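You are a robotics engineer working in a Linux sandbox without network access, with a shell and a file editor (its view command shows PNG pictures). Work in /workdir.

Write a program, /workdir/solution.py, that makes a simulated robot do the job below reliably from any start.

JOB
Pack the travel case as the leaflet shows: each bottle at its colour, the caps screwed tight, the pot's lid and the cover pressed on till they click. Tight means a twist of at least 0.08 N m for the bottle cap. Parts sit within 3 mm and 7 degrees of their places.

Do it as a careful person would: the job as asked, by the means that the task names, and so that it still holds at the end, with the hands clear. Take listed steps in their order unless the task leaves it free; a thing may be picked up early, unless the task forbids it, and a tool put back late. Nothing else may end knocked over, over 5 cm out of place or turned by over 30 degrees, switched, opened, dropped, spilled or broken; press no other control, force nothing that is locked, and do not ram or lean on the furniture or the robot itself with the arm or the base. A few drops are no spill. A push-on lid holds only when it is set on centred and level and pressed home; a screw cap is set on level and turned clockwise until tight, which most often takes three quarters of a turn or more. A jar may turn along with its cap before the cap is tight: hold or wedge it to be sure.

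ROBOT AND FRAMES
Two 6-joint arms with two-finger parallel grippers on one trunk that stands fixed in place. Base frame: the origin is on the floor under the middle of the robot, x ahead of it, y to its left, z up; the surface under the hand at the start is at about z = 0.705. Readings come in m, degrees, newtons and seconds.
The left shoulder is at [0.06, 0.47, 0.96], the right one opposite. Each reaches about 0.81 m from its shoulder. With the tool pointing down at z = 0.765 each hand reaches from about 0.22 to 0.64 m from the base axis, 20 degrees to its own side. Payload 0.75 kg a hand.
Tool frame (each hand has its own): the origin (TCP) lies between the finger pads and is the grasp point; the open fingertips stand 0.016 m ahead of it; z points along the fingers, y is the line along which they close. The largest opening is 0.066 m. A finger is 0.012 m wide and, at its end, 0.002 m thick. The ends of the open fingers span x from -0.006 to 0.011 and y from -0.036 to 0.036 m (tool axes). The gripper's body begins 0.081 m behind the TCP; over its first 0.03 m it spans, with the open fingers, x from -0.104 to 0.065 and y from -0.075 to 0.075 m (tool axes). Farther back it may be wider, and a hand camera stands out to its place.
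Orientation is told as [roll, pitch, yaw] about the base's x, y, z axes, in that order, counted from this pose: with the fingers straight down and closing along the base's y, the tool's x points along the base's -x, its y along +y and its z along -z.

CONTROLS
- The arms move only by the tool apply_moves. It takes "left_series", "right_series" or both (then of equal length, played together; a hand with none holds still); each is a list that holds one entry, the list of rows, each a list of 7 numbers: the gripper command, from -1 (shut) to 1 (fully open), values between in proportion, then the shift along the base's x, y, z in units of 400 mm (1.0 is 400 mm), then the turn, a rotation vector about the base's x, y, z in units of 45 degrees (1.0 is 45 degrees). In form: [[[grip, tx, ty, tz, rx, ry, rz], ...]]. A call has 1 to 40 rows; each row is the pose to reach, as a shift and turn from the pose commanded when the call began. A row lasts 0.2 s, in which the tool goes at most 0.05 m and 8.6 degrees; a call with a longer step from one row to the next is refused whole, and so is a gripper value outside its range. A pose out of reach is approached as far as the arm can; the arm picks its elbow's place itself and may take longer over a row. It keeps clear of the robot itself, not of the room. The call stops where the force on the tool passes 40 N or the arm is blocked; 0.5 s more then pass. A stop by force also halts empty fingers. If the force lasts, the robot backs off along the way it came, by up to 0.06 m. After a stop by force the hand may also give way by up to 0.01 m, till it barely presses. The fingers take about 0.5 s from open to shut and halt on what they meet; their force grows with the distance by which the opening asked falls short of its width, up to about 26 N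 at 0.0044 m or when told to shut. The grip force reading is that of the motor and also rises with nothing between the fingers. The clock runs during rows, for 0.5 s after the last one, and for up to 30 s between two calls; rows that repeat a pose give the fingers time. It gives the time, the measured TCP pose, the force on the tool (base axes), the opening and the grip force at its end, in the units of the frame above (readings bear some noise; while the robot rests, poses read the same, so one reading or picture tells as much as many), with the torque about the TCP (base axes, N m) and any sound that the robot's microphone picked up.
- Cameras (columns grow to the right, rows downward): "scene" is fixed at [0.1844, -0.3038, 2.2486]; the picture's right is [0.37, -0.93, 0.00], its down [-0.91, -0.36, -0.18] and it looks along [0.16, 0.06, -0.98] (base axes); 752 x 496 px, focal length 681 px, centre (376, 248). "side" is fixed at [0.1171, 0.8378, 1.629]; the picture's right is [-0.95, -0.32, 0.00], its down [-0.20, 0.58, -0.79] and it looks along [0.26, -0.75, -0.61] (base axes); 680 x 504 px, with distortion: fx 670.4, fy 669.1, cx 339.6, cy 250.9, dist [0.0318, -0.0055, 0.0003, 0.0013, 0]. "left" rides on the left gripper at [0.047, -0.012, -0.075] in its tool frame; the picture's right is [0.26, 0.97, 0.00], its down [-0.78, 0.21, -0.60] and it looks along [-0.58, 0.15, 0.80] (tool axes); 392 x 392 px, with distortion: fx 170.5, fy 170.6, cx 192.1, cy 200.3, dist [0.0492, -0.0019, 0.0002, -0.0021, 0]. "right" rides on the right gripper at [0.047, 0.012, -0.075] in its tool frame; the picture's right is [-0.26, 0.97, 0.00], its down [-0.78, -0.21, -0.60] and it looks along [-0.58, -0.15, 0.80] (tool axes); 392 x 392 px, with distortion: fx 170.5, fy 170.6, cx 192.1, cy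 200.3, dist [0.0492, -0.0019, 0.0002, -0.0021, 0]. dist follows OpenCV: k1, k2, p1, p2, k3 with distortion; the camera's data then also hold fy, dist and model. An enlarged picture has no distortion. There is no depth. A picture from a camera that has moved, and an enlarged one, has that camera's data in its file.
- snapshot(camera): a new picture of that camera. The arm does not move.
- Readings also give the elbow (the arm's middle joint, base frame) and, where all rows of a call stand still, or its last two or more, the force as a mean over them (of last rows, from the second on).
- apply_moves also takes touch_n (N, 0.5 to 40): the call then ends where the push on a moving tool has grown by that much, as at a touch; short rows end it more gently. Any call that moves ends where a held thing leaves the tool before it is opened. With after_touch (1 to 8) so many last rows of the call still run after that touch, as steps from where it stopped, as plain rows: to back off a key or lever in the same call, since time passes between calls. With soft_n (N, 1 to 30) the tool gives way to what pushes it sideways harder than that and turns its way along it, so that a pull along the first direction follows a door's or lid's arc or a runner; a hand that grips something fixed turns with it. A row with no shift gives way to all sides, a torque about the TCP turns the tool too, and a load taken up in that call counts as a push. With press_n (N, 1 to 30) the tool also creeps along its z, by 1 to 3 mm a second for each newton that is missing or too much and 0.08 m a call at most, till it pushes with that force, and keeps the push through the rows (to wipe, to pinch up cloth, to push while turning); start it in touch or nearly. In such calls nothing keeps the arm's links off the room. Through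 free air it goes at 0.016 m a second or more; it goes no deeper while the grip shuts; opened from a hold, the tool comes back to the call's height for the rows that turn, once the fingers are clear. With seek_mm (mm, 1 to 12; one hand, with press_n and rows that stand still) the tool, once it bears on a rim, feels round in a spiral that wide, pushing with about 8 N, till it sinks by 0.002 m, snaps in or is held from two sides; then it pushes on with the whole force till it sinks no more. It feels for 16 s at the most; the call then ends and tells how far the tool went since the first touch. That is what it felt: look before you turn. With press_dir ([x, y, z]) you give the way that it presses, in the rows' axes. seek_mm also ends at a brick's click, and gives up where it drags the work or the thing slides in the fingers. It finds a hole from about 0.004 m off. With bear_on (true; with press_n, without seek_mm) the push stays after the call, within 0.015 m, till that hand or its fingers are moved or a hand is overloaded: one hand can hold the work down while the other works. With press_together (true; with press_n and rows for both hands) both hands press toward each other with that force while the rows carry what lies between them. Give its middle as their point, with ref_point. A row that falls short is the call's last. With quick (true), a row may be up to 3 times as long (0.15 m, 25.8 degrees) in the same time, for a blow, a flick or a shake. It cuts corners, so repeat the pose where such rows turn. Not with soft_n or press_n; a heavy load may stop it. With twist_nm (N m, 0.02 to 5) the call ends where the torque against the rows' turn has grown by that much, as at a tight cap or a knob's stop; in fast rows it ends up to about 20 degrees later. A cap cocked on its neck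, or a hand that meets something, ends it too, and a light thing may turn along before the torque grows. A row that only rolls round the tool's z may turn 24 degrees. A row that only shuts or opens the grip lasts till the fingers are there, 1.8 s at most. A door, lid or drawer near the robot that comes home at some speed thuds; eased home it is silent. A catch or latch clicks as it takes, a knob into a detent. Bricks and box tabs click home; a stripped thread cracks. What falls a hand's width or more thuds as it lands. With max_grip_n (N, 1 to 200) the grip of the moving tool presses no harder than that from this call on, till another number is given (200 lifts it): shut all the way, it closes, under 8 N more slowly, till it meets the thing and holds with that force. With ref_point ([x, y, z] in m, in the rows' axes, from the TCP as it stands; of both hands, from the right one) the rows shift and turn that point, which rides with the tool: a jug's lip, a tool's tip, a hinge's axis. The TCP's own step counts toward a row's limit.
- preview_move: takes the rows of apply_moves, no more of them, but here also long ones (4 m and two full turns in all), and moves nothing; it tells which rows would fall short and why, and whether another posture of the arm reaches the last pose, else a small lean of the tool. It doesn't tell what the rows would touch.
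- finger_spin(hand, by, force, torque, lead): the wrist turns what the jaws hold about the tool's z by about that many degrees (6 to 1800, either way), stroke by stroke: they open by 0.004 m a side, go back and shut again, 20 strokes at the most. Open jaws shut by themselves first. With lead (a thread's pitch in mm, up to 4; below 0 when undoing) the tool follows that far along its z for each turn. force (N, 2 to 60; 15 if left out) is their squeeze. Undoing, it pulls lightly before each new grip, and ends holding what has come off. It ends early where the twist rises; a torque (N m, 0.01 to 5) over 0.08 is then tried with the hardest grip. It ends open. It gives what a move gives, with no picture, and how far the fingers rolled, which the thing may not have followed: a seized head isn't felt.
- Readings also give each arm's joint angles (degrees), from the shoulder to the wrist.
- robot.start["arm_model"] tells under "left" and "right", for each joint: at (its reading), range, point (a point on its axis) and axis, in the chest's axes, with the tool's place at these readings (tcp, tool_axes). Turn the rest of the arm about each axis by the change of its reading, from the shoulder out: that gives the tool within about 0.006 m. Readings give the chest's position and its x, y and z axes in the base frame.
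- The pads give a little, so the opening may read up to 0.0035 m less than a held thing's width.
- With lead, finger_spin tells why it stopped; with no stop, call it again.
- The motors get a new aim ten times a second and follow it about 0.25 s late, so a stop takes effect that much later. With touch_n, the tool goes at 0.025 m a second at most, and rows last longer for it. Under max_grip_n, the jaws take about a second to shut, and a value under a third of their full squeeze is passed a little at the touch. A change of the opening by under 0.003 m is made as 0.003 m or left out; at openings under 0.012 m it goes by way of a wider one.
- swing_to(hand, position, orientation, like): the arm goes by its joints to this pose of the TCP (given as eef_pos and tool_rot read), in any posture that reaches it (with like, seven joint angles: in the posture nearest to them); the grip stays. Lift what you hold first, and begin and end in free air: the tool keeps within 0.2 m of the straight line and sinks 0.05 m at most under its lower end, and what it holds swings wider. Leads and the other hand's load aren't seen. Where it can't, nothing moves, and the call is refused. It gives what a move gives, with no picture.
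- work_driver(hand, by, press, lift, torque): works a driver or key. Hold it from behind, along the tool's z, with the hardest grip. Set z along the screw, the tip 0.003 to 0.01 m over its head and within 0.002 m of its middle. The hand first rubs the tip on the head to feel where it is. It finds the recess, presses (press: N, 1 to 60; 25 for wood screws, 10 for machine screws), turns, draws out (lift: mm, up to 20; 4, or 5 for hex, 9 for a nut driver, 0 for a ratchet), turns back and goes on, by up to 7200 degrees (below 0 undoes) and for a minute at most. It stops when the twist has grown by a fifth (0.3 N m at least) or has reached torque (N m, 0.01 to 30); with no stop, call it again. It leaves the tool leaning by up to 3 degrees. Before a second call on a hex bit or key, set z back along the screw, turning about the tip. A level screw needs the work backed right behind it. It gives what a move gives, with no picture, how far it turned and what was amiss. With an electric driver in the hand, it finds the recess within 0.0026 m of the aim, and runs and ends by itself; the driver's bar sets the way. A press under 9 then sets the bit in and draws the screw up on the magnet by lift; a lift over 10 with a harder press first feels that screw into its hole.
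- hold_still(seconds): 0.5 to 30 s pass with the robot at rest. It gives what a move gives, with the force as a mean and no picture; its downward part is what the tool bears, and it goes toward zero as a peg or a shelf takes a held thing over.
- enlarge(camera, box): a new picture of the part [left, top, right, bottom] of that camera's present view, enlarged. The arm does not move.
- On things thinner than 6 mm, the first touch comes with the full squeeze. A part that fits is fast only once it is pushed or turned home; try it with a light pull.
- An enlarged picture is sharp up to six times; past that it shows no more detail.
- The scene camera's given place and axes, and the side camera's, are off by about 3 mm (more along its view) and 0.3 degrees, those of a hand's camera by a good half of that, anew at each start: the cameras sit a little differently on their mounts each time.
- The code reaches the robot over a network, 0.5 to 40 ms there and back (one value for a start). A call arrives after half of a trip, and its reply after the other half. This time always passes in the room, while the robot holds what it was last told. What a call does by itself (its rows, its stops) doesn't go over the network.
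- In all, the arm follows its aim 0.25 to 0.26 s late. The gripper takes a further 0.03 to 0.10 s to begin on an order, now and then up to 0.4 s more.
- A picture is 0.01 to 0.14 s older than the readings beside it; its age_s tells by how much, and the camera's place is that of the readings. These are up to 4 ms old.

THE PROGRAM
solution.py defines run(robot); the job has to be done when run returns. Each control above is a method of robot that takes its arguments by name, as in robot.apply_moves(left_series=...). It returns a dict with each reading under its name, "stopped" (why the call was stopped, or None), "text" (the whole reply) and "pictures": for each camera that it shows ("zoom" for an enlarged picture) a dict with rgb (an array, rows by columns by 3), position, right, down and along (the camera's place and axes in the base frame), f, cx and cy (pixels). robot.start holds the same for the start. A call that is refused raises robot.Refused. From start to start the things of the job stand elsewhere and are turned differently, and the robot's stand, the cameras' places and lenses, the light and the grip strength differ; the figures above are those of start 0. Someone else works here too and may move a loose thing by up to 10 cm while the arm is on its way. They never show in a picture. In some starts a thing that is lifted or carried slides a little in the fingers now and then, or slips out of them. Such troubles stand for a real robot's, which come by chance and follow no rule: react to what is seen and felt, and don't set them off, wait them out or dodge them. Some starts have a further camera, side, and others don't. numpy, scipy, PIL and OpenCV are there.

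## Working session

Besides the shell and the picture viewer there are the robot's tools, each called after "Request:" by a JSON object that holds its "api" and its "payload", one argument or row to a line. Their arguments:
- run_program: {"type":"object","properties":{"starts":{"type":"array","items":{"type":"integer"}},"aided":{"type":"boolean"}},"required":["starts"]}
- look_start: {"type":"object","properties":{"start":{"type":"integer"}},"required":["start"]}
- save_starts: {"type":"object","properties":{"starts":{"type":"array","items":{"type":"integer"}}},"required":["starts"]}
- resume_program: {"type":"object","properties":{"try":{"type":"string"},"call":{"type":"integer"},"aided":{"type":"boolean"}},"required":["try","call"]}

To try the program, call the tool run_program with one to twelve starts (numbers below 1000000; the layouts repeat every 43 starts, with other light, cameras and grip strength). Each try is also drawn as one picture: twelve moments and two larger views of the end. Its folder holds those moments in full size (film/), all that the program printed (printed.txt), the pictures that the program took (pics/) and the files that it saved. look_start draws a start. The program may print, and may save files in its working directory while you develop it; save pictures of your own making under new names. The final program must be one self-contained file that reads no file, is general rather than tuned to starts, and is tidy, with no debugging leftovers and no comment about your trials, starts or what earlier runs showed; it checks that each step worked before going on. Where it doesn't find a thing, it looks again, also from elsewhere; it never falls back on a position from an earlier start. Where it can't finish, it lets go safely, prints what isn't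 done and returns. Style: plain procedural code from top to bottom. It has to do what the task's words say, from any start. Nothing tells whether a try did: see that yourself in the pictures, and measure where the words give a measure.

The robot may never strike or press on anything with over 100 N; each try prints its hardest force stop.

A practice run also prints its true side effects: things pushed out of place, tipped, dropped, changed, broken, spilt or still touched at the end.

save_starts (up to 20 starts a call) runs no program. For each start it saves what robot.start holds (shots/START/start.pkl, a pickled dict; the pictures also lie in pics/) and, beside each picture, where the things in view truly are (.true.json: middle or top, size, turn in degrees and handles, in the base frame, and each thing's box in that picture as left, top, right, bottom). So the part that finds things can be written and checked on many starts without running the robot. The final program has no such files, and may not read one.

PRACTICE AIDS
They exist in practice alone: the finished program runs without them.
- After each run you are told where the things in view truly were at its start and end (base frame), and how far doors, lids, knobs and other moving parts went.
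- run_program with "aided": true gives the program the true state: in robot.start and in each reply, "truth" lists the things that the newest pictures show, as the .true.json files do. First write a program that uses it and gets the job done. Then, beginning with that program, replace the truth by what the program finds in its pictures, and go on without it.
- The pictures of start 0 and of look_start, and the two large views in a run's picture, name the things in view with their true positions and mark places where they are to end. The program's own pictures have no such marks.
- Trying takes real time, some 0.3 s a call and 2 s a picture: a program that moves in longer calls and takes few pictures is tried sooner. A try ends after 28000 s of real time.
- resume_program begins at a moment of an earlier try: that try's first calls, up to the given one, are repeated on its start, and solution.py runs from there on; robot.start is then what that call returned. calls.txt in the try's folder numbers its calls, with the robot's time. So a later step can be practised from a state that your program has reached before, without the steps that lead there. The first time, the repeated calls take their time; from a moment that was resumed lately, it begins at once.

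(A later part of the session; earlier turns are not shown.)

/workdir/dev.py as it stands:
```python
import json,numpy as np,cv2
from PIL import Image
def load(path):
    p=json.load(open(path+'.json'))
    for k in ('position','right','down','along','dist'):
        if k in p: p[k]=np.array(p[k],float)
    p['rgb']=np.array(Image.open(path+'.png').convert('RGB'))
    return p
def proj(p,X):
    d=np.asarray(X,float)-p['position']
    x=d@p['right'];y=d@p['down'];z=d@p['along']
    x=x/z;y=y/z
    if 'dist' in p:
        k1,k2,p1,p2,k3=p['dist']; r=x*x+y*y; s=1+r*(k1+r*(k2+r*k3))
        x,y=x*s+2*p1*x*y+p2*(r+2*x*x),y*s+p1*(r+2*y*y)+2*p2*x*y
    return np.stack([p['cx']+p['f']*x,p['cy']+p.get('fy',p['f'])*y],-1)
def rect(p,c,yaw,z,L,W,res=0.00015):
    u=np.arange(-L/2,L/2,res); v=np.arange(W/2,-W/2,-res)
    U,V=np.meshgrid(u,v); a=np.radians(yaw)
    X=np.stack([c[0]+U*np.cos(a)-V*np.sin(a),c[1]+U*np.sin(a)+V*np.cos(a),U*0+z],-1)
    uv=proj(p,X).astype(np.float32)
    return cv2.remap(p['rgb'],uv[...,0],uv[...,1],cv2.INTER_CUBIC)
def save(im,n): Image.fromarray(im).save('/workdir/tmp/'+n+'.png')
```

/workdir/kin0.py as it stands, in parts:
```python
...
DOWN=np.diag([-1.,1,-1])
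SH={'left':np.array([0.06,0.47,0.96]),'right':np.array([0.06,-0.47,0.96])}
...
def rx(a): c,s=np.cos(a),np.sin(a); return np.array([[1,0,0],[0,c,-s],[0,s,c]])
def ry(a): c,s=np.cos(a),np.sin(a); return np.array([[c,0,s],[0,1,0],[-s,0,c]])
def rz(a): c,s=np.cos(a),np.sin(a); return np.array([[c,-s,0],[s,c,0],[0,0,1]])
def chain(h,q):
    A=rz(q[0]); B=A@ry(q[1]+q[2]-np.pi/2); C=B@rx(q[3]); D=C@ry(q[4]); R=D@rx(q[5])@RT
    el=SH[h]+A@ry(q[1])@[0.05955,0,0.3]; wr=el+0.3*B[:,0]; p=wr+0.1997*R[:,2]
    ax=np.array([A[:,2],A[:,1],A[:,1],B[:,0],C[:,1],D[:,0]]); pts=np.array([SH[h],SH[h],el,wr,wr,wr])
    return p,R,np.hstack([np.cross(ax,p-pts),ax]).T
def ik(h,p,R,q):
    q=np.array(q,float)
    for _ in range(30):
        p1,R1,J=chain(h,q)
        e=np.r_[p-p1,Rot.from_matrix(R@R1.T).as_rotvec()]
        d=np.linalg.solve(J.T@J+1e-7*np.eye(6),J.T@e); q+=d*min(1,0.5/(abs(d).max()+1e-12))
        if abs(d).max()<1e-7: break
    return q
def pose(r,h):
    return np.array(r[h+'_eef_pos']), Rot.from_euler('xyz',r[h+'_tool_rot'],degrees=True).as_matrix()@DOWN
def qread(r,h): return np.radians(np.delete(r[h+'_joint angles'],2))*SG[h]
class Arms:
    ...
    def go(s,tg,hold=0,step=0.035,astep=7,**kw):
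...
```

```bash
cd /workdir; python3 -c "import matplotlib; print(matplotlib.__version__)"; cat > an1.py <<'EOF'
from kin0 import *
np.set_printoptions(precision=2,suppress=True,linewidth=170)
log=pickle.load(open('runs/005_start0/log.pkl','rb'))
for h in SH:
    E=[];T=[]
    for i,(r,c) in enumerate(log):
        qr=qread(r,h); p,R=pose(r,h); q=ik(h,p,R,qr); qc=ik(h,*c[h],qr); J=chain(h,q)[2]
        tau=J.T@np.r_[r[h+'_wrist_force'],r[h+'_moment']]
        E.append(np.degrees(qc-q)); T.append(tau)
        if h=='left' and i<36: print(i,np.degrees(q-qr),E[-1],tau)
    E=np.array(E);T=np.array(T)
    for j in range(6):
        k=np.polyfit(E[:,j],T[:,j],1); print(h,j,'K',-k[0]*57.3,'e0',-k[1]/k[0],'res',np.std(np.polyval(k,E[:,j])-T[:,j]), 'range',E[:,j].min(),E[:,j].max())
EOF
python3 an1.py
```

```text
0 [ 0.05 -0.08  0.04 -0.01 -0.1  -0.01] [ 0.05  1.32 -0.92  0.11 -0.06  0.11] [-0.19 -0.87  0.16 -0.02  0.64 -0.  ]
1 [ 0.   -0.01  0.04  0.14 -0.08 -0.11] [-0.    1.47 -1.22  0.56  0.62  0.01] [-0.6  -1.09 -0.81 -0.36  0.02 -0.08]
2 [-0.04  0.01  0.03  0.04 -0.08 -0.04] [ 0.04  1.25 -1.41  0.66  0.52  0.04] [-0.32  0.99  3.82 -0.23  2.38 -0.02]
3 [ 0.05  0.01  0.1   0.05 -0.12 -0.05] [ 0.05  1.26 -1.48  0.45  0.76  0.15] [-0.03  0.97  3.53 -0.13  2.18  0.01]
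4 [ 0.06  0.09 -0.03 -0.   -0.04 -0.05] [-0.06  1.3  -1.55  0.7   0.58  0.05] [-0.21  1.24  3.97 -0.26  2.38 -0.04]
5 [-0.07 -0.03  0.04  0.04  0.   -0.1 ] [ 0.07  1.22 -1.42  0.36  0.53  0.1 ] [-0.1   0.83  3.91 -0.18  2.53 -0.05]
6 [-0.01 -0.01 -0.   -0.01 -0.01 -0.03] [ 0.01  1.11 -1.18  0.61  0.35 -0.07] [ 0.3   1.02  4.   -0.05  2.53 -0.08]
7 [ 0.03 -0.02 -0.06  0.    0.05 -0.05] [-0.33  0.91 -0.82  0.2   0.29 -0.35] [ 0.56 -1.17 -1.12  0.38 -0.2   0.04]
8 [-0.03 -0.08  0.12  0.02 -0.08 -0.08] [-0.37  0.77 -0.7   0.28  0.11 -0.42] [ 0.01 -1.24 -0.89  0.1  -0.09  0.04]
9 [-0.02 -0.03 -0.08  0.08  0.   -0.1 ] [-0.18  0.5  -0.4  -0.08 -0.06 -0.21] [-0.19 -1.51 -1.99  0.05 -0.76  0.05]
10 [-0.01  0.02  0.07  0.   -0.05  0.06] [-0.39  0.34 -0.55  0.3   0.19 -0.66] [-0.3  -1.28 -2.62 -0.02 -1.32  0.05]
11 [-0.03  0.02  0.03 -0.03 -0.01 -0.1 ] [-0.28  0.13 -0.81  0.13  0.45 -0.5 ] [ 0.55 -0.81 -2.47  0.29 -1.4   0.03]
12 [-0.02 -0.03  0.1   0.07 -0.07 -0.11] [-0.18 -0.03 -0.68  0.03  0.21 -0.19] [ 0.08 -0.07 -1.5   0.13 -0.99  0.08]
13 [ 0.02 -0.05  0.03  0.   -0.09 -0.  ] [-0.32 -0.22 -0.7   0.1   0.43 -0.4 ] [-0.06 -1.28 -3.4   0.07 -1.9   0.05]
14 [ 0.   -0.05  0.04 -0.02 -0.03  0.06] [-0.3  -0.42 -0.52  0.22  0.26 -0.46] [-0.31 -0.84 -3.24 -0.02 -1.98  0.06]
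15 [ 0.02 -0.03  0.17  0.02 -0.12 -0.09] [-0.32 -0.56 -0.45  0.18  0.16 -0.51] [ 0.04 -0.18 -2.61  0.09 -1.76  0.06]
16 [ 0.05  0.03  0.01  0.    0.06 -0.02] [-0.35 -0.83 -0.09  0.2  -0.32 -0.68] [-0.03 -0.45 -2.72  0.01 -1.72  0.03]
17 [-0.03 -0.02 -0.02  0.   -0.01 -0.08] [-0.17 -0.99 -0.75 -0.    0.55  0.08] [ 0.32 -0.24 -3.49  0.14 -2.41  0.05]
18 [-0.01  0.05 -0.02  0.11  0.03 -0.18] [-0.29 -1.17 -0.46  0.09  0.01 -0.22] [ 0.27 -0.1  -3.4   0.09 -2.37  0.05]
19 [-0.04  0.03 -0.02  0.11 -0.05 -0.13] [ 0.04 -0.94 -0.76  0.39  0.59  0.23] [-0.7   1.06 -1.11 -0.38 -1.41 -0.04]
20 [ 0.   -0.01  0.07 -0.04 -0.08 -0.02] [ 0.1  -0.69 -1.15  0.44  0.72  0.32] [-0.31  1.24  0.32 -0.18 -0.43 -0.02]
21 [-0.02  0.06 -0.01  0.    0.02 -0.13] [ 0.12 -0.55 -1.27  0.4   0.62 -0.08] [-0.09  2.08  1.94 -0.13  0.46 -0.06]
22 [-0.01  0.03 -0.01  0.07 -0.01 -0.05] [ 0.11 -0.31 -1.37  0.43  0.65  0.05] [-0.33  2.7   2.83 -0.19  0.88 -0.05]
23 [ 0.   -0.02  0.14  0.03 -0.11 -0.07] [ 0.1  -0.05 -1.62  0.47  0.95  0.07] [-0.18  1.83  2.55 -0.16  1.02 -0.05]
24 [ 0.05  0.07 -0.1  -0.04  0.06 -0.01] [ 0.05  0.07 -1.37  0.34  0.78  0.21] [-0.2   1.39  2.48 -0.18  1.15 -0.04]
25 [ 0.06  0.04 -0.   -0.07 -0.08 -0.05] [ 0.04  0.31 -1.48  0.57  0.62 -0.05] [ 0.37  1.59  2.98  0.05  1.45 -0.06]
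26 [ 0.01  0.01 -0.07 -0.01  0.07 -0.03] [-0.11  0.45 -1.21  0.81  0.46 -0.27] [ 0.01  1.61  3.35 -0.13  1.73 -0.04]
27 [-0.01 -0.05  0.05  0.05 -0.08 -0.09] [-0.09  0.72 -1.23  0.75  0.52 -0.21] [-0.02  0.99  2.74 -0.12  1.56  0.01]
28 [ 0.04  0.01 -0.11  0.01  0.01 -0.08] [-0.04  0.87 -1.37  0.69  0.83 -0.12] [-0.24  0.7   2.25 -0.22  1.3  -0.05]
29 [-0.05 -0.03  0.08  0.09 -0.11 -0.14] [ 0.05  1.12 -1.66  0.51  0.85  0.14] [ 0.08  1.11  3.01 -0.11  1.72 -0.  ]
30 [-0.03 -0.07  0.02 -0.07 -0.04 -0.02] [ 0.03  1.27 -1.5   0.47  0.68 -0.09] [-0.4   1.12  3.88 -0.34  2.39  0.02]
31 [ 0.03 -0.01  0.11  0.04 -0.13 -0.06] [-0.33 -1.25 -0.39 -0.14 -0.03 -0.54] [ 0.07  0.17 -3.46  0.04 -2.56  0.05]
32 [-0.05  0.01 -0.07 -0.    0.02 -0.05] [-0.05  1.33 -1.61  0.8   0.82 -0.15] [ 0.1   1.35  3.78 -0.17  2.19 -0.06]
33 [-0.03  0.    0.01 -0.01 -0.06 -0.  ] [-0.27 -0.66 -0.59 -0.19  0.1  -0.3 ] [ 0.15 -0.3  -2.65  0.15 -1.76  0.07]
34 [-0.07 -0.02 -0.02  0.01  0.05 -0.08] [ 0.06  0.66 -1.76  0.59  0.89  0.08] [ 0.03  1.71  3.3  -0.18  1.67 -0.07]
35 [-0.04 -0.04  0.01  0.04 -0.01 -0.11] [-0.36 -0.02 -0.59  0.06 -0.25 -0.59] [ 0.22 -0.13 -0.82  0.22 -0.4   0.05]
left 0 K 47.597397007475834 e0 -0.1784520843130426 res 0.20972111959661535 range -0.48248355954794153 0.1957803300745485
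left 1 K -15.286028810803487 e0 -1.3629830719573763 res 0.8798820603058057 range -1.2470312331504672 1.61101195358299
left 2 K 231.6406289079508 e0 -0.6886684523759284 res 1.5074358261178102 range -1.7569246565862708 0.38073489839293884
left 3 K 24.480190338974662 e0 0.2768871773616042 res 0.14649164281823973 range -0.18632663885080591 0.9545578258361372
left 4 K -93.27656168105628 e0 0.1240616108980102 res 1.2766305953800903 range -0.8248926142697225 0.9464330255585398
left 5 K 5.041510086126701 e0 -0.3222294374676875 res 0.04959937311262101 range -1.1238365181268384 0.3238935143280619
right 0 K 37.76504826876795 e0 0.008083893993108741 res 0.22414966929431082 range -0.36267212869491366 0.326463004095468
right 1 K -14.632804785067965 e0 -1.7414703894771253 res 0.7551021845820116 range -1.511562075772553 1.4834565675533025
right 2 K 278.7250058359926 e0 -0.4916770968912684 res 1.2073507288827896 range -1.4559706635138239 0.37257632281760833
right 3 K 27.707136047136228 e0 0.014928837884210688 res 0.13945574658687157 range -0.5452251619284156 0.7297721053170384
right 4 K -107.47188828159148 e0 0.1661015543687847 res 1.1811218542844224 range -0.7396937134373065 1.0055158595098548
right 5 K 7.622660410011712 e0 -0.09523085401082931 res 0.04854076514323309 range -0.6306460960083214 0.5408164833025857Traceback (most recent call last):
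  File "<string>", line 1, in <module>
    import matplotlib; print(matplotlib.__version__)
    ^^^^^^^^^^^^^^^^^
ModuleNotFoundError: No module named 'matplotlib'
```

```bash
cd /workdir; python3 -c "
from dev import *
ims=[load(f'shots/{s}/pics/000_side')['rgb'] for s in (29,22,6,26)]
save(np.vstack([np.hstack(ims[:2]),np.hstack(ims[2:])]),'a')
"
```

```text
(no output)
```

View /workdir/tmp/a.png

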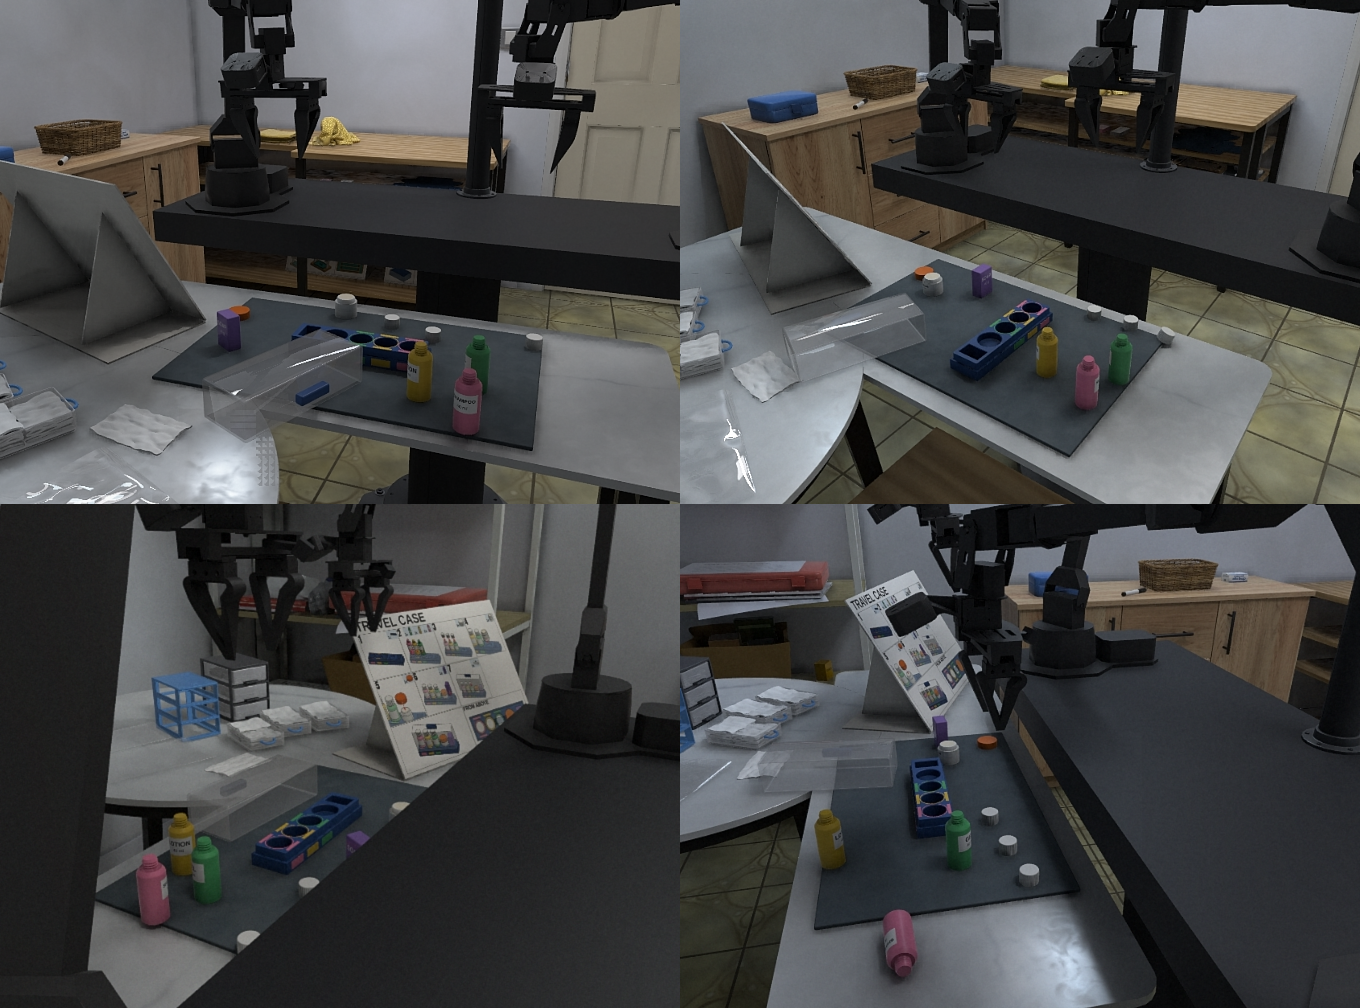

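```bash
cd /workdir; cp kin0.py solution.py; cat >> solution.py <<'EOF'
def jmove(a,h,p,R):
    qr=qread(a.r,h); q0=ik(h,*a.cmd[h],qr)
    d=p-SH[h]; az=np.arctan2(d[1],d[0]); yaw=np.arctan2(-R[1,0],-R[0,0])
    q1=ik(h,p,R,[az,0.4,1.3,0,1.4,az-yaw])
    for n in range(1,41):
        P=[chain(h,q0+(q1-q0)*i/n)[:2] for i in range(n+1)]
        if all(np.linalg.norm(P[i][0]-P[i+1][0])<0.048 and Rot.from_matrix(P[i][1]@P[i+1][1].T).magnitude()<0.145 for i in range(n)): break
    out=[[a.g[h]]+list((pp-P[0][0])/0.4)+list(Rot.from_matrix(RR@P[0][1].T).as_rotvec(degrees=True)/45) for pp,RR in P[1:]]
    a.r=a.robot.apply_moves(**{h+'_series':[out+[out[-1]]]}); a.cmd[h]=P[-1]
    if a.r['stopped']: print(a.r['stopped'])
def run(robot):
    a=Arms(robot); rng=np.random.default_rng(1); data=[]
    park={'left':np.array([0.33,0.5,1.08]),'right':np.array([0.27,-0.45,1.13])}
    a.go({h:(park[h],DOWN) for h in SH})
    pic=robot.snapshot(camera='scene')['pictures']['scene']; data.append(('scene',pic))
    B=np.array([t for t in robot.start['truth'] if 'board' in t['name']][0]['centre'])
    for dy in (-0.14,0.14):
      for dx in (-0.09,0.09):
        d=B+[dx,dy,0]-pic['position']; u=pic['cx']+pic['f']*(d@pic['right'])/(d@pic['along']); v=pic['cy']+pic['f']*(d@pic['down'])/(d@pic['along'])
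        data.append(('zoom',robot.enlarge(camera='scene',box=[int(u-110),int(v-72),int(u+110),int(v+72)])['pictures']['zoom']))
    for h,sg in (('left',1),('right',-1)):
        k=0
        while k<22:
            p=np.array([rng.uniform(0.28,0.52),B[1]+sg*rng.uniform(-0.02,0.22 if sg>0 else 0.12),rng.uniform(0.87,0.98)])
            if np.linalg.norm((p-SH[h])[:2])>0.57: continue
            yaw=np.radians(rng.uniform(-70,70)-sg*20); t=np.radians(rng.normal(0,12,2))*(k%3==2)
            jmove(a,h,p,rx(t[0])@ry(t[1])@rz(yaw)@DOWN); k+=1
            data.append((h,robot.snapshot(camera=h)['pictures'][h],{k:v for k,v in a.r.items() if k!='pictures'},a.cmd[h]))
        jmove(a,h,np.array([0.33,sg*0.22,1.1]),DOWN); jmove(a,h,park[h],DOWN)
    pickle.dump(data,open('data.pkl','wb'))
EOF
```

```text
(no output)
```

Request:
{"api": "run_program", "payload": {
  "starts": [0,6,14,16],
  "aided": true
}}

```text
start 0: the program ran to its end; ended at 121 s after 98 calls; force stops 0; side effects: none; picture: runs/006_start0/film.png
truly, at the start (base frame, m): travel case middle [0.476, -0.11, 0.726], turned -89.0 degrees; pink travel bottle middle [0.582, 0.14, 0.75], turned 28.0 degrees; yellow travel bottle middle [0.563, 0.016, 0.75], turned 125.0 degrees; green travel bottle middle [0.457, 0.083, 0.75], turned -79.0 degrees; travel cream pot middle [0.341, -0.267, 0.729], turned 75.0 degrees; guest soap middle [0.491, -0.366, 0.739], turned -51.0 degrees; bottle cap middle [0.395, -0.095, 0.72], turned -28.0 degrees; bottle cap middle [0.325, 0.05, 0.72], turned -52.0 degrees; bottle cap middle [0.319, 0.117, 0.72], turned -178.0 degrees; pot lid middle [0.399, -0.344, 0.717], turned 69.0 degrees; clear case cover middle [0.612, -0.145, 0.739], turned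 103.0 degrees; travel kit board middle [0.471, -0.11, 0.708], turned -89.0 degrees; travel case leaflet middle [0.462, -0.652, 0.838], turned -107.0 degrees; cotton wipe middle [0.74, -0.333, 0.707], its own corners [[0.699, -0.383, 0.706], [0.764, -0.39, 0.708], [0.78, -0.283, 0.706], [0.715, -0.276, 0.707]], 100% lying open
truly, at the end (base frame, m): travel case middle [0.476, -0.11, 0.726], turned -89.0 degrees; pink travel bottle middle [0.582, 0.14, 0.75], turned 28.0 degrees; yellow travel bottle middle [0.563, 0.016, 0.75], turned 125.0 degrees; green travel bottle middle [0.457, 0.083, 0.75], turned -79.0 degrees; travel cream pot middle [0.341, -0.267, 0.729], turned 75.0 degrees; guest soap middle [0.491, -0.366, 0.739], turned -51.0 degrees; bottle cap middle [0.395, -0.095, 0.72], turned -28.0 degrees; bottle cap middle [0.325, 0.05, 0.72], turned -52.0 degrees; bottle cap middle [0.319, 0.117, 0.72], turned -178.0 degrees; pot lid middle [0.399, -0.344, 0.717], turned 69.0 degrees; clear case cover middle [0.612, -0.145, 0.739], turned 103.0 degrees; travel case leaflet middle [0.462, -0.652, 0.838], turned -107.0 degrees

start 6: the program ran to its end; ended at 114 s after 98 calls; force stops 0; side effects: none; picture: runs/006_start6/film.png
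truly, at the start (base frame, m): travel case middle [0.359, -0.186, 0.726], turned -90.0 degrees; pink travel bottle middle [0.41, 0.07, 0.75], turned -30.0 degrees; yellow travel bottle middle [0.455, -0.029, 0.75], turned -158.0 degrees; green travel bottle middle [0.386, 0.007, 0.75], turned 145.0 degrees; travel cream pot middle [0.261, -0.281, 0.729], turned -111.0 degrees; guest soap middle [0.248, -0.126, 0.739], turned 61.0 degrees; bottle cap middle [0.282, -0.057, 0.72], turned 150.0 degrees; bottle cap middle [0.213, -0.011, 0.72], turned 37.0 degrees; bottle cap middle [0.278, 0.068, 0.72], turned 98.0 degrees; pot lid middle [0.202, -0.413, 0.717], turned 124.0 degrees; clear case cover middle [0.489, -0.226, 0.739], turned 85.0 degrees; travel case leaflet middle [0.362, -0.691, 0.838], turned -108.0 degrees; travel kit board middle [0.354, -0.186, 0.708], turned -90.0 degrees; cotton wipe middle [0.64, -0.383, 0.707], its own corners [[0.599, -0.433, 0.706], [0.664, -0.439, 0.708], [0.681, -0.332, 0.706], [0.615, -0.326, 0.707]], 100% lying open; cotton wipe middle [0.676, -0.503, 0.726], its own corners [[0.681, -0.545, 0.724], [0.713, -0.488, 0.724], [0.714, -0.485, 0.726], [0.682, -0.543, 0.727]], 57% lying open; cotton wipe middle [0.672, -0.501, 0.721], its own corners [[0.667, -0.459, 0.721], [0.635, -0.516, 0.72], [0.635, -0.519, 0.722], [0.666, -0.461, 0.724]], 57% lying open
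truly, at the end (base frame, m): travel case middle [0.359, -0.186, 0.726], turned -90.0 degrees; pink travel bottle middle [0.41, 0.07, 0.75], turned -30.0 degrees; yellow travel bottle middle [0.455, -0.029, 0.75], turned -158.0 degrees; green travel bottle middle [0.386, 0.007, 0.75], turned 145.0 degrees; travel cream pot middle [0.261, -0.281, 0.729], turned -111.0 degrees; guest soap middle [0.248, -0.126, 0.739], turned 61.0 degrees; bottle cap middle [0.282, -0.057, 0.72], turned 150.0 degrees; bottle cap middle [0.213, -0.011, 0.72], turned 37.0 degrees; bottle cap middle [0.278, 0.068, 0.72], turned 98.0 degrees; pot lid middle [0.202, -0.413, 0.717], turned 124.0 degrees; clear case cover middle [0.489, -0.226, 0.739], turned 85.0 degrees; travel case leaflet middle [0.362, -0.691, 0.838], turned -108.0 degrees

start 14: the program ran to its end; ended at 104 s after 98 calls; force stops 0; side effects: none; picture: runs/006_start14/film.png
truly, at the start (base frame, m): travel case middle [0.41, -0.07, 0.726], turned -90.0 degrees; pink travel bottle middle [0.46, 0.179, 0.75], turned 115.0 degrees; yellow travel bottle middle [0.505, 0.038, 0.75], turned -78.0 degrees; green travel bottle middle [0.41, 0.15, 0.75], turned -90.0 degrees; travel cream pot middle [0.263, -0.125, 0.729], turned 27.0 degrees; guest soap middle [0.372, -0.271, 0.739], turned -24.0 degrees; bottle cap middle [0.306, -0.015, 0.72], turned 167.0 degrees; bottle cap middle [0.313, 0.053, 0.72], turned 160.0 degrees; bottle cap middle [0.349, 0.18, 0.72], turned -111.0 degrees; pot lid middle [0.253, -0.294, 0.717], turned 11.0 degrees; clear case cover middle [0.56, -0.218, 0.739], turned 132.0 degrees; travel kit board middle [0.405, -0.07, 0.708], turned -90.0 degrees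; cotton wipe middle [0.69, -0.283, 0.707], its own corners [[0.649, -0.333, 0.706], [0.714, -0.34, 0.708], [0.73, -0.233, 0.706], [0.665, -0.226, 0.707]], 100% lying open; travel case leaflet middle [0.424, -0.591, 0.838], turned -110.0 degrees
truly, at the end (base frame, m): travel case middle [0.41, -0.07, 0.726], turned -90.0 degrees; pink travel bottle middle [0.46, 0.179, 0.75], turned 115.0 degrees; yellow travel bottle middle [0.505, 0.038, 0.75], turned -78.0 degrees; green travel bottle middle [0.41, 0.15, 0.75], turned -90.0 degrees; travel cream pot middle [0.263, -0.125, 0.729], turned 27.0 degrees; guest soap middle [0.372, -0.271, 0.739], turned -24.0 degrees; bottle cap middle [0.306, -0.015, 0.72], turned 167.0 degrees; bottle cap middle [0.313, 0.053, 0.72], turned 160.0 degrees; bottle cap middle [0.349, 0.18, 0.72], turned -111.0 degrees; pot lid middle [0.253, -0.294, 0.717], turned 11.0 degrees; clear case cover middle [0.56, -0.218, 0.739], turned 132.0 degrees; travel case leaflet middle [0.424, -0.591, 0.838], turned -110.0 degrees

start 16: the program ran to its end; ended at 103 s after 98 calls; force stops 0; side effects: none; picture: runs/006_start16/film.png
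truly, at the start (base frame, m): travel case middle [0.4, -0.037, 0.726], turned -91.0 degrees; pink travel bottle middle [0.523, 0.207, 0.75], turned 27.0 degrees; yellow travel bottle middle [0.426, 0.138, 0.75], turned 18.0 degrees; green travel bottle middle [0.407, 0.208, 0.75], turned -92.0 degrees; travel cream pot middle [0.244, -0.185, 0.729], turned 96.0 degrees; guest soap middle [0.295, -0.098, 0.739], turned -8.0 degrees; bottle cap middle [0.311, 0.018, 0.72], turned -62.0 degrees; bottle cap middle [0.308, 0.102, 0.72], turned 76.0 degrees; bottle cap middle [0.358, 0.162, 0.72], turned 99.0 degrees; pot lid middle [0.324, -0.275, 0.717], turned 50.0 degrees; clear case cover middle [0.536, -0.09, 0.739], turned 82.0 degrees; travel kit board middle [0.395, -0.037, 0.708], turned -91.0 degrees; travel case leaflet middle [0.419, -0.553, 0.838], turned -108.0 degrees; cotton wipe middle [0.69, -0.233, 0.707], its own corners [[0.649, -0.283, 0.706], [0.714, -0.289, 0.708], [0.731, -0.182, 0.706], [0.665, -0.176, 0.707]], 100% lying open; cotton wipe middle [0.726, -0.353, 0.726], its own corners [[0.731, -0.395, 0.724], [0.763, -0.338, 0.724], [0.764, -0.335, 0.726], [0.732, -0.393, 0.727]], 57% lying open; cotton wipe middle [0.722, -0.351, 0.721], its own corners [[0.717, -0.309, 0.721], [0.685, -0.366, 0.72], [0.685, -0.369, 0.722], [0.716, -0.311, 0.724]], 57% lying open
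truly, at the end (base frame, m): travel case middle [0.4, -0.037, 0.726], turned -91.0 degrees; pink travel bottle middle [0.523, 0.207, 0.75], turned 27.0 degrees; yellow travel bottle middle [0.426, 0.138, 0.75], turned 18.0 degrees; green travel bottle middle [0.407, 0.208, 0.75], turned -92.0 degrees; travel cream pot middle [0.244, -0.185, 0.729], turned 96.0 degrees; guest soap middle [0.295, -0.098, 0.739], turned -8.0 degrees; bottle cap middle [0.311, 0.018, 0.72], turned -62.0 degrees; bottle cap middle [0.308, 0.102, 0.72], turned 76.0 degrees; bottle cap middle [0.358, 0.162, 0.72], turned 99.0 degrees; pot lid middle [0.324, -0.275, 0.717], turned 50.0 degrees; clear case cover middle [0.536, -0.09, 0.739], turned 82.0 degrees; travel case leaflet middle [0.419, -0.553, 0.838], turned -108.0 degrees
```

```bash
cd /workdir; ls -la --time-style=full-iso runs/006*/solution.py runs/006*/data.pkl; cat runs/006*/printed.txt
```

```text
-rw-r--r-- 1 agent agent 26073854 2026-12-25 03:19:44.407634373 +0000 runs/006_start0/data.pkl
-rw-r--r-- 1 agent agent     4253 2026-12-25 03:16:41.907007858 +0000 runs/006_start0/solution.py
-rw-r--r-- 1 agent agent 26085630 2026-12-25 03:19:27.759633670 +0000 runs/006_start14/data.pkl
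-rw-r--r-- 1 agent agent     4253 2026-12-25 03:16:42.699220384 +0000 runs/006_start14/solution.py
-rw-r--r-- 1 agent agent 26083023 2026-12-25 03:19:22.419633445 +0000 runs/006_start16/data.pkl
-rw-r--r-- 1 agent agent     4253 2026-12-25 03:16:42.505721736 +0000 runs/006_start16/solution.py
-rw-r--r-- 1 agent agent 26088373 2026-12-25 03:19:34.887633971 +0000 runs/006_start6/data.pkl
-rw-r--r-- 1 agent agent     4253 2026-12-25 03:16:39.349464788 +0000 runs/006_start6/solution.py
```

```bash
cd /workdir; df -h . | tail -1; python3 -c "
from dev import *
import pickle
rows=[]
for s in (0,6,14):
    d=pickle.load(open(f'runs/006_start{s}/data.pkl','rb'))
    rows.append(np.hstack([d[i][1]['rgb'] for i in (6,12,30,36)]))
save(np.vstack(rows),'a')
"
```

```text
/dev/vda        252G  1.7G   80G   3% /
```

View /workdir/tmp/a.png

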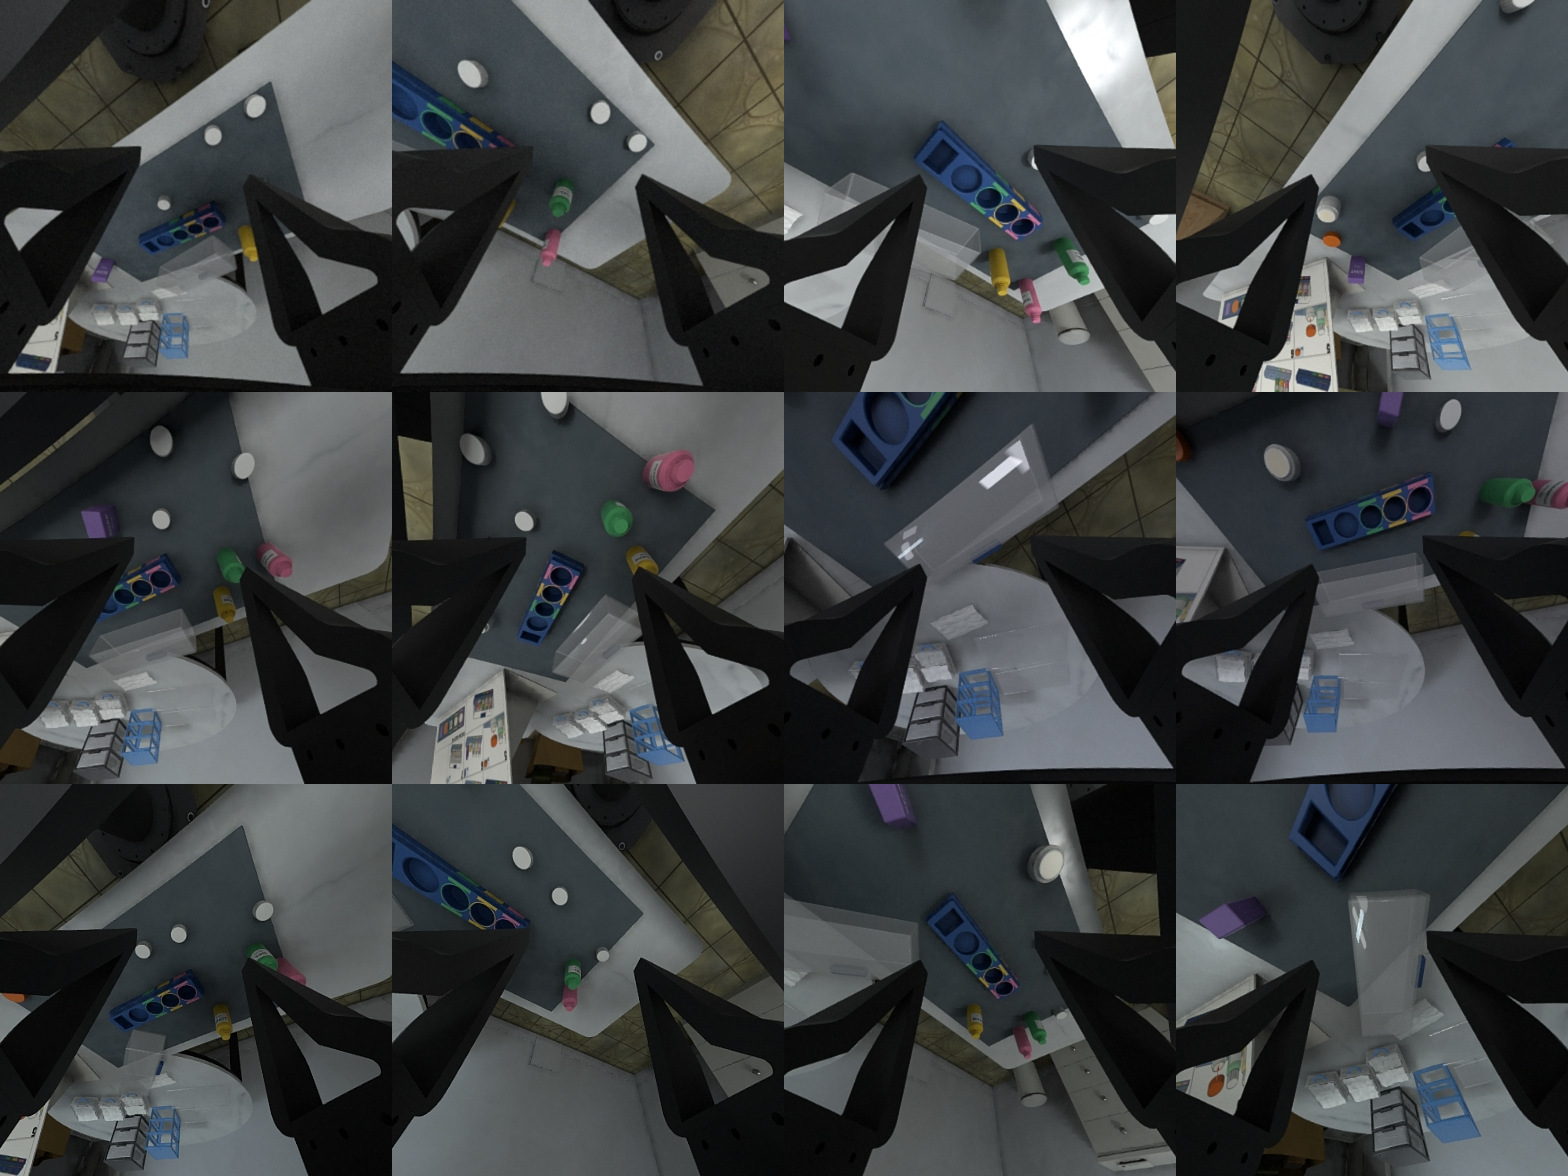

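```bash
cd /workdir; cat > col.py <<'EOF'
from dev import *
np.set_printoptions(precision=2,suppress=True,linewidth=170)
S={}
for s in range(30):
  for cam in ('scene','left','right'):
    p=load(f'shots/{s}/pics/000_{cam}')
    th=json.load(open(f'shots/{s}/pics/000_{cam}.true.json'))['things']
    if cam!='scene': continue
    out={}
    for t in th:
        c=np.array(t['centre']); n=t['name']
        if 'board' in n:
            X=c+np.stack([np.random.uniform(-.15,.15,500),np.random.uniform(-.25,.25,500),np.zeros(500)],-1)
        elif n=='travel case':
            a=np.radians(t['yaw']); X=np.array([c+[0.039*np.cos(a),0.039*np.sin(a),0.008]])
        elif 'bottle' in n and 'cap' not in n: X=np.array([c+[0,0,0.025*(t['tilt']<45)]])
        elif 'wipe' in n or 'leaf' in n or 'cover' in n: continue
        else: X=np.array([[c[0],c[1],t['foot_top_z'][1]]])
        uv=np.round(proj(p,X)).astype(int); uv=uv[(uv[:,0]>0)&(uv[:,0]<750)&(uv[:,1]>0)&(uv[:,1]<494)]
        out[n]=np.median(cv2.blur(p['rgb'],(2,2))[uv[:,1],uv[:,0]],0)
    b=out['travel kit board']
    if s<12: print(s,b,{k[:6]:tuple(int(x) for x in v) for k,v in out.items() if 'board' not in k})
    for k,v in out.items(): S.setdefault(k,[]).append(v/b)
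for k,v in S.items(): print(k,np.percentile(v,[25,50,75],axis=0).ravel())
EOF
python3 col.py
python3 -c "
from dev import *
import pickle
d=pickle.load(open('runs/006_start0/data.pkl','rb'))
p=d[6][1]; r=d[6][2]
from kin0 import pose
t,R=pose(r,'left')
im=cv2.resize(p['rgb'],None,fx=3,fy=3,interpolation=cv2.INTER_CUBIC); im=(255*(im/255.)**0.6).astype(np.uint8)
for sg in (1,-1):
  for z,x,th in ((0.016,0.006,0.002),(0,0.010,0.006),(-0.02,0.015,0.012),(-0.045,0.022,0.02),(-0.06,0.026,0.02)):
    P=np.array([[x,sg*0.033,z],[-x,sg*0.033,z],[-x,sg*(0.033+th),z],[x,sg*(0.033+th),z]])
    uv=proj(p,t+P@R.T)*3+1
    cv2.polylines(im,[uv.astype(np.int32)],True,(255,255,0),1)
save(im[300:],'a')
"
```

```text
0 [53. 60. 64.] {'travel': (185, 181, 161), 'pink t': (156, 88, 111), 'yellow': (128, 109, 38), 'green ': (50, 103, 66), 'guest ': (101, 81, 130), 'bottle': (182, 186, 183), 'pot li': (31, 32, 31)}
1 [58. 63. 66.] {'travel': (189, 181, 167), 'pink t': (129, 71, 86), 'yellow': (89, 72, 21), 'green ': (50, 82, 57), 'guest ': (101, 81, 125), 'bottle': (172, 168, 163), 'pot li': (158, 85, 44)}
2 [45. 50. 55.] {'travel': (152, 143, 132), 'pink t': (104, 56, 73), 'yellow': (124, 102, 34), 'green ': (55, 108, 71), 'guest ': (86, 69, 111), 'bottle': (145, 145, 145), 'pot li': (136, 69, 26)}
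3 [56. 67. 77.] {'travel': (207, 214, 212), 'pink t': (117, 65, 91), 'yellow': (102, 90, 28), 'green ': (35, 78, 52), 'guest ': (114, 101, 160), 'bottle': (134, 144, 151), 'pot li': (167, 101, 62)}
4 [40. 45. 46.] {'travel': (152, 145, 127), 'pink t': (102, 55, 67), 'yellow': (81, 66, 15), 'green ': (36, 75, 45), 'guest ': (74, 57, 94), 'bottle': (145, 144, 139), 'pot li': (138, 69, 26)}
5 [56. 64. 71.] {'travel': (178, 178, 170), 'pink t': (128, 71, 94), 'yellow': (157, 137, 54), 'green ': (63, 115, 82), 'guest ': (99, 81, 134), 'bottle': (181, 187, 194), 'pot li': (99, 60, 41)}
6 [47. 54. 58.] {'travel': (137, 138, 134), 'pink t': (104, 65, 79), 'yellow': (97, 82, 33), 'green ': (39, 77, 50), 'guest ': (40, 39, 55), 'bottle': (128, 130, 133), 'pot li': (65, 36, 17)}
7 [45. 53. 58.] {'travel': (145, 145, 135), 'pink t': (98, 66, 81), 'yellow': (96, 84, 32), 'green ': (45, 83, 58), 'guest ': (79, 66, 110), 'bottle': (153, 159, 163), 'pot li': (130, 71, 35)}
8 [49. 55. 55.] {'travel': (164, 159, 138), 'pink t': (136, 75, 91), 'yellow': (112, 93, 29), 'green ': (49, 90, 56), 'guest ': (100, 83, 120), 'bottle': (163, 164, 155), 'pot li': (143, 77, 36)}
9 [49. 57. 62.] {'travel': (164, 161, 147), 'pink t': (130, 71, 91), 'yellow': (101, 85, 24), 'green ': (40, 90, 55), 'guest ': (92, 74, 123), 'bottle': (164, 168, 166), 'pot li': (149, 77, 25)}
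10 [55. 60. 64.] {'travel': (181, 173, 162), 'pink t': (122, 67, 85), 'yellow': (80, 63, 14), 'green ': (45, 90, 58), 'guest ': (104, 86, 130), 'bottle': (164, 164, 162), 'pot li': (158, 89, 53)}
11 [50. 56. 60.] {'travel': (172, 168, 158), 'pink t': (109, 64, 80), 'yellow': (100, 84, 31), 'green ': (49, 85, 59), 'guest ': (82, 68, 105), 'bottle': (148, 149, 151), 'pot li': (151, 88, 56)}
travel case [0.61 0.8  1.21 0.77 0.89 1.27 0.89 0.99 1.37]
pink travel bottle [2.11 1.06 1.24 2.24 1.14 1.33 2.53 1.25 1.46]
yellow travel bottle [1.56 1.15 0.33 1.86 1.38 0.42 2.19 1.63 0.56]
green travel bottle [0.7  1.31 0.73 0.85 1.51 0.92 1.   1.66 1.01]
travel cream pot [3.19 2.75 2.34 3.34 2.87 2.43 3.48 3.01 2.58]
guest soap [1.74 1.24 1.88 1.85 1.34 1.98 1.99 1.48 2.1 ]
bottle cap [2.93 2.65 2.47 3.19 2.84 2.61 3.32 2.97 2.77]
pot lid [2.77 1.33 0.49 2.91 1.41 0.62 3.02 1.49 0.73]
travel kit board [1. 1. 1. 1. 1. 1. 1. 1. 1.]
```

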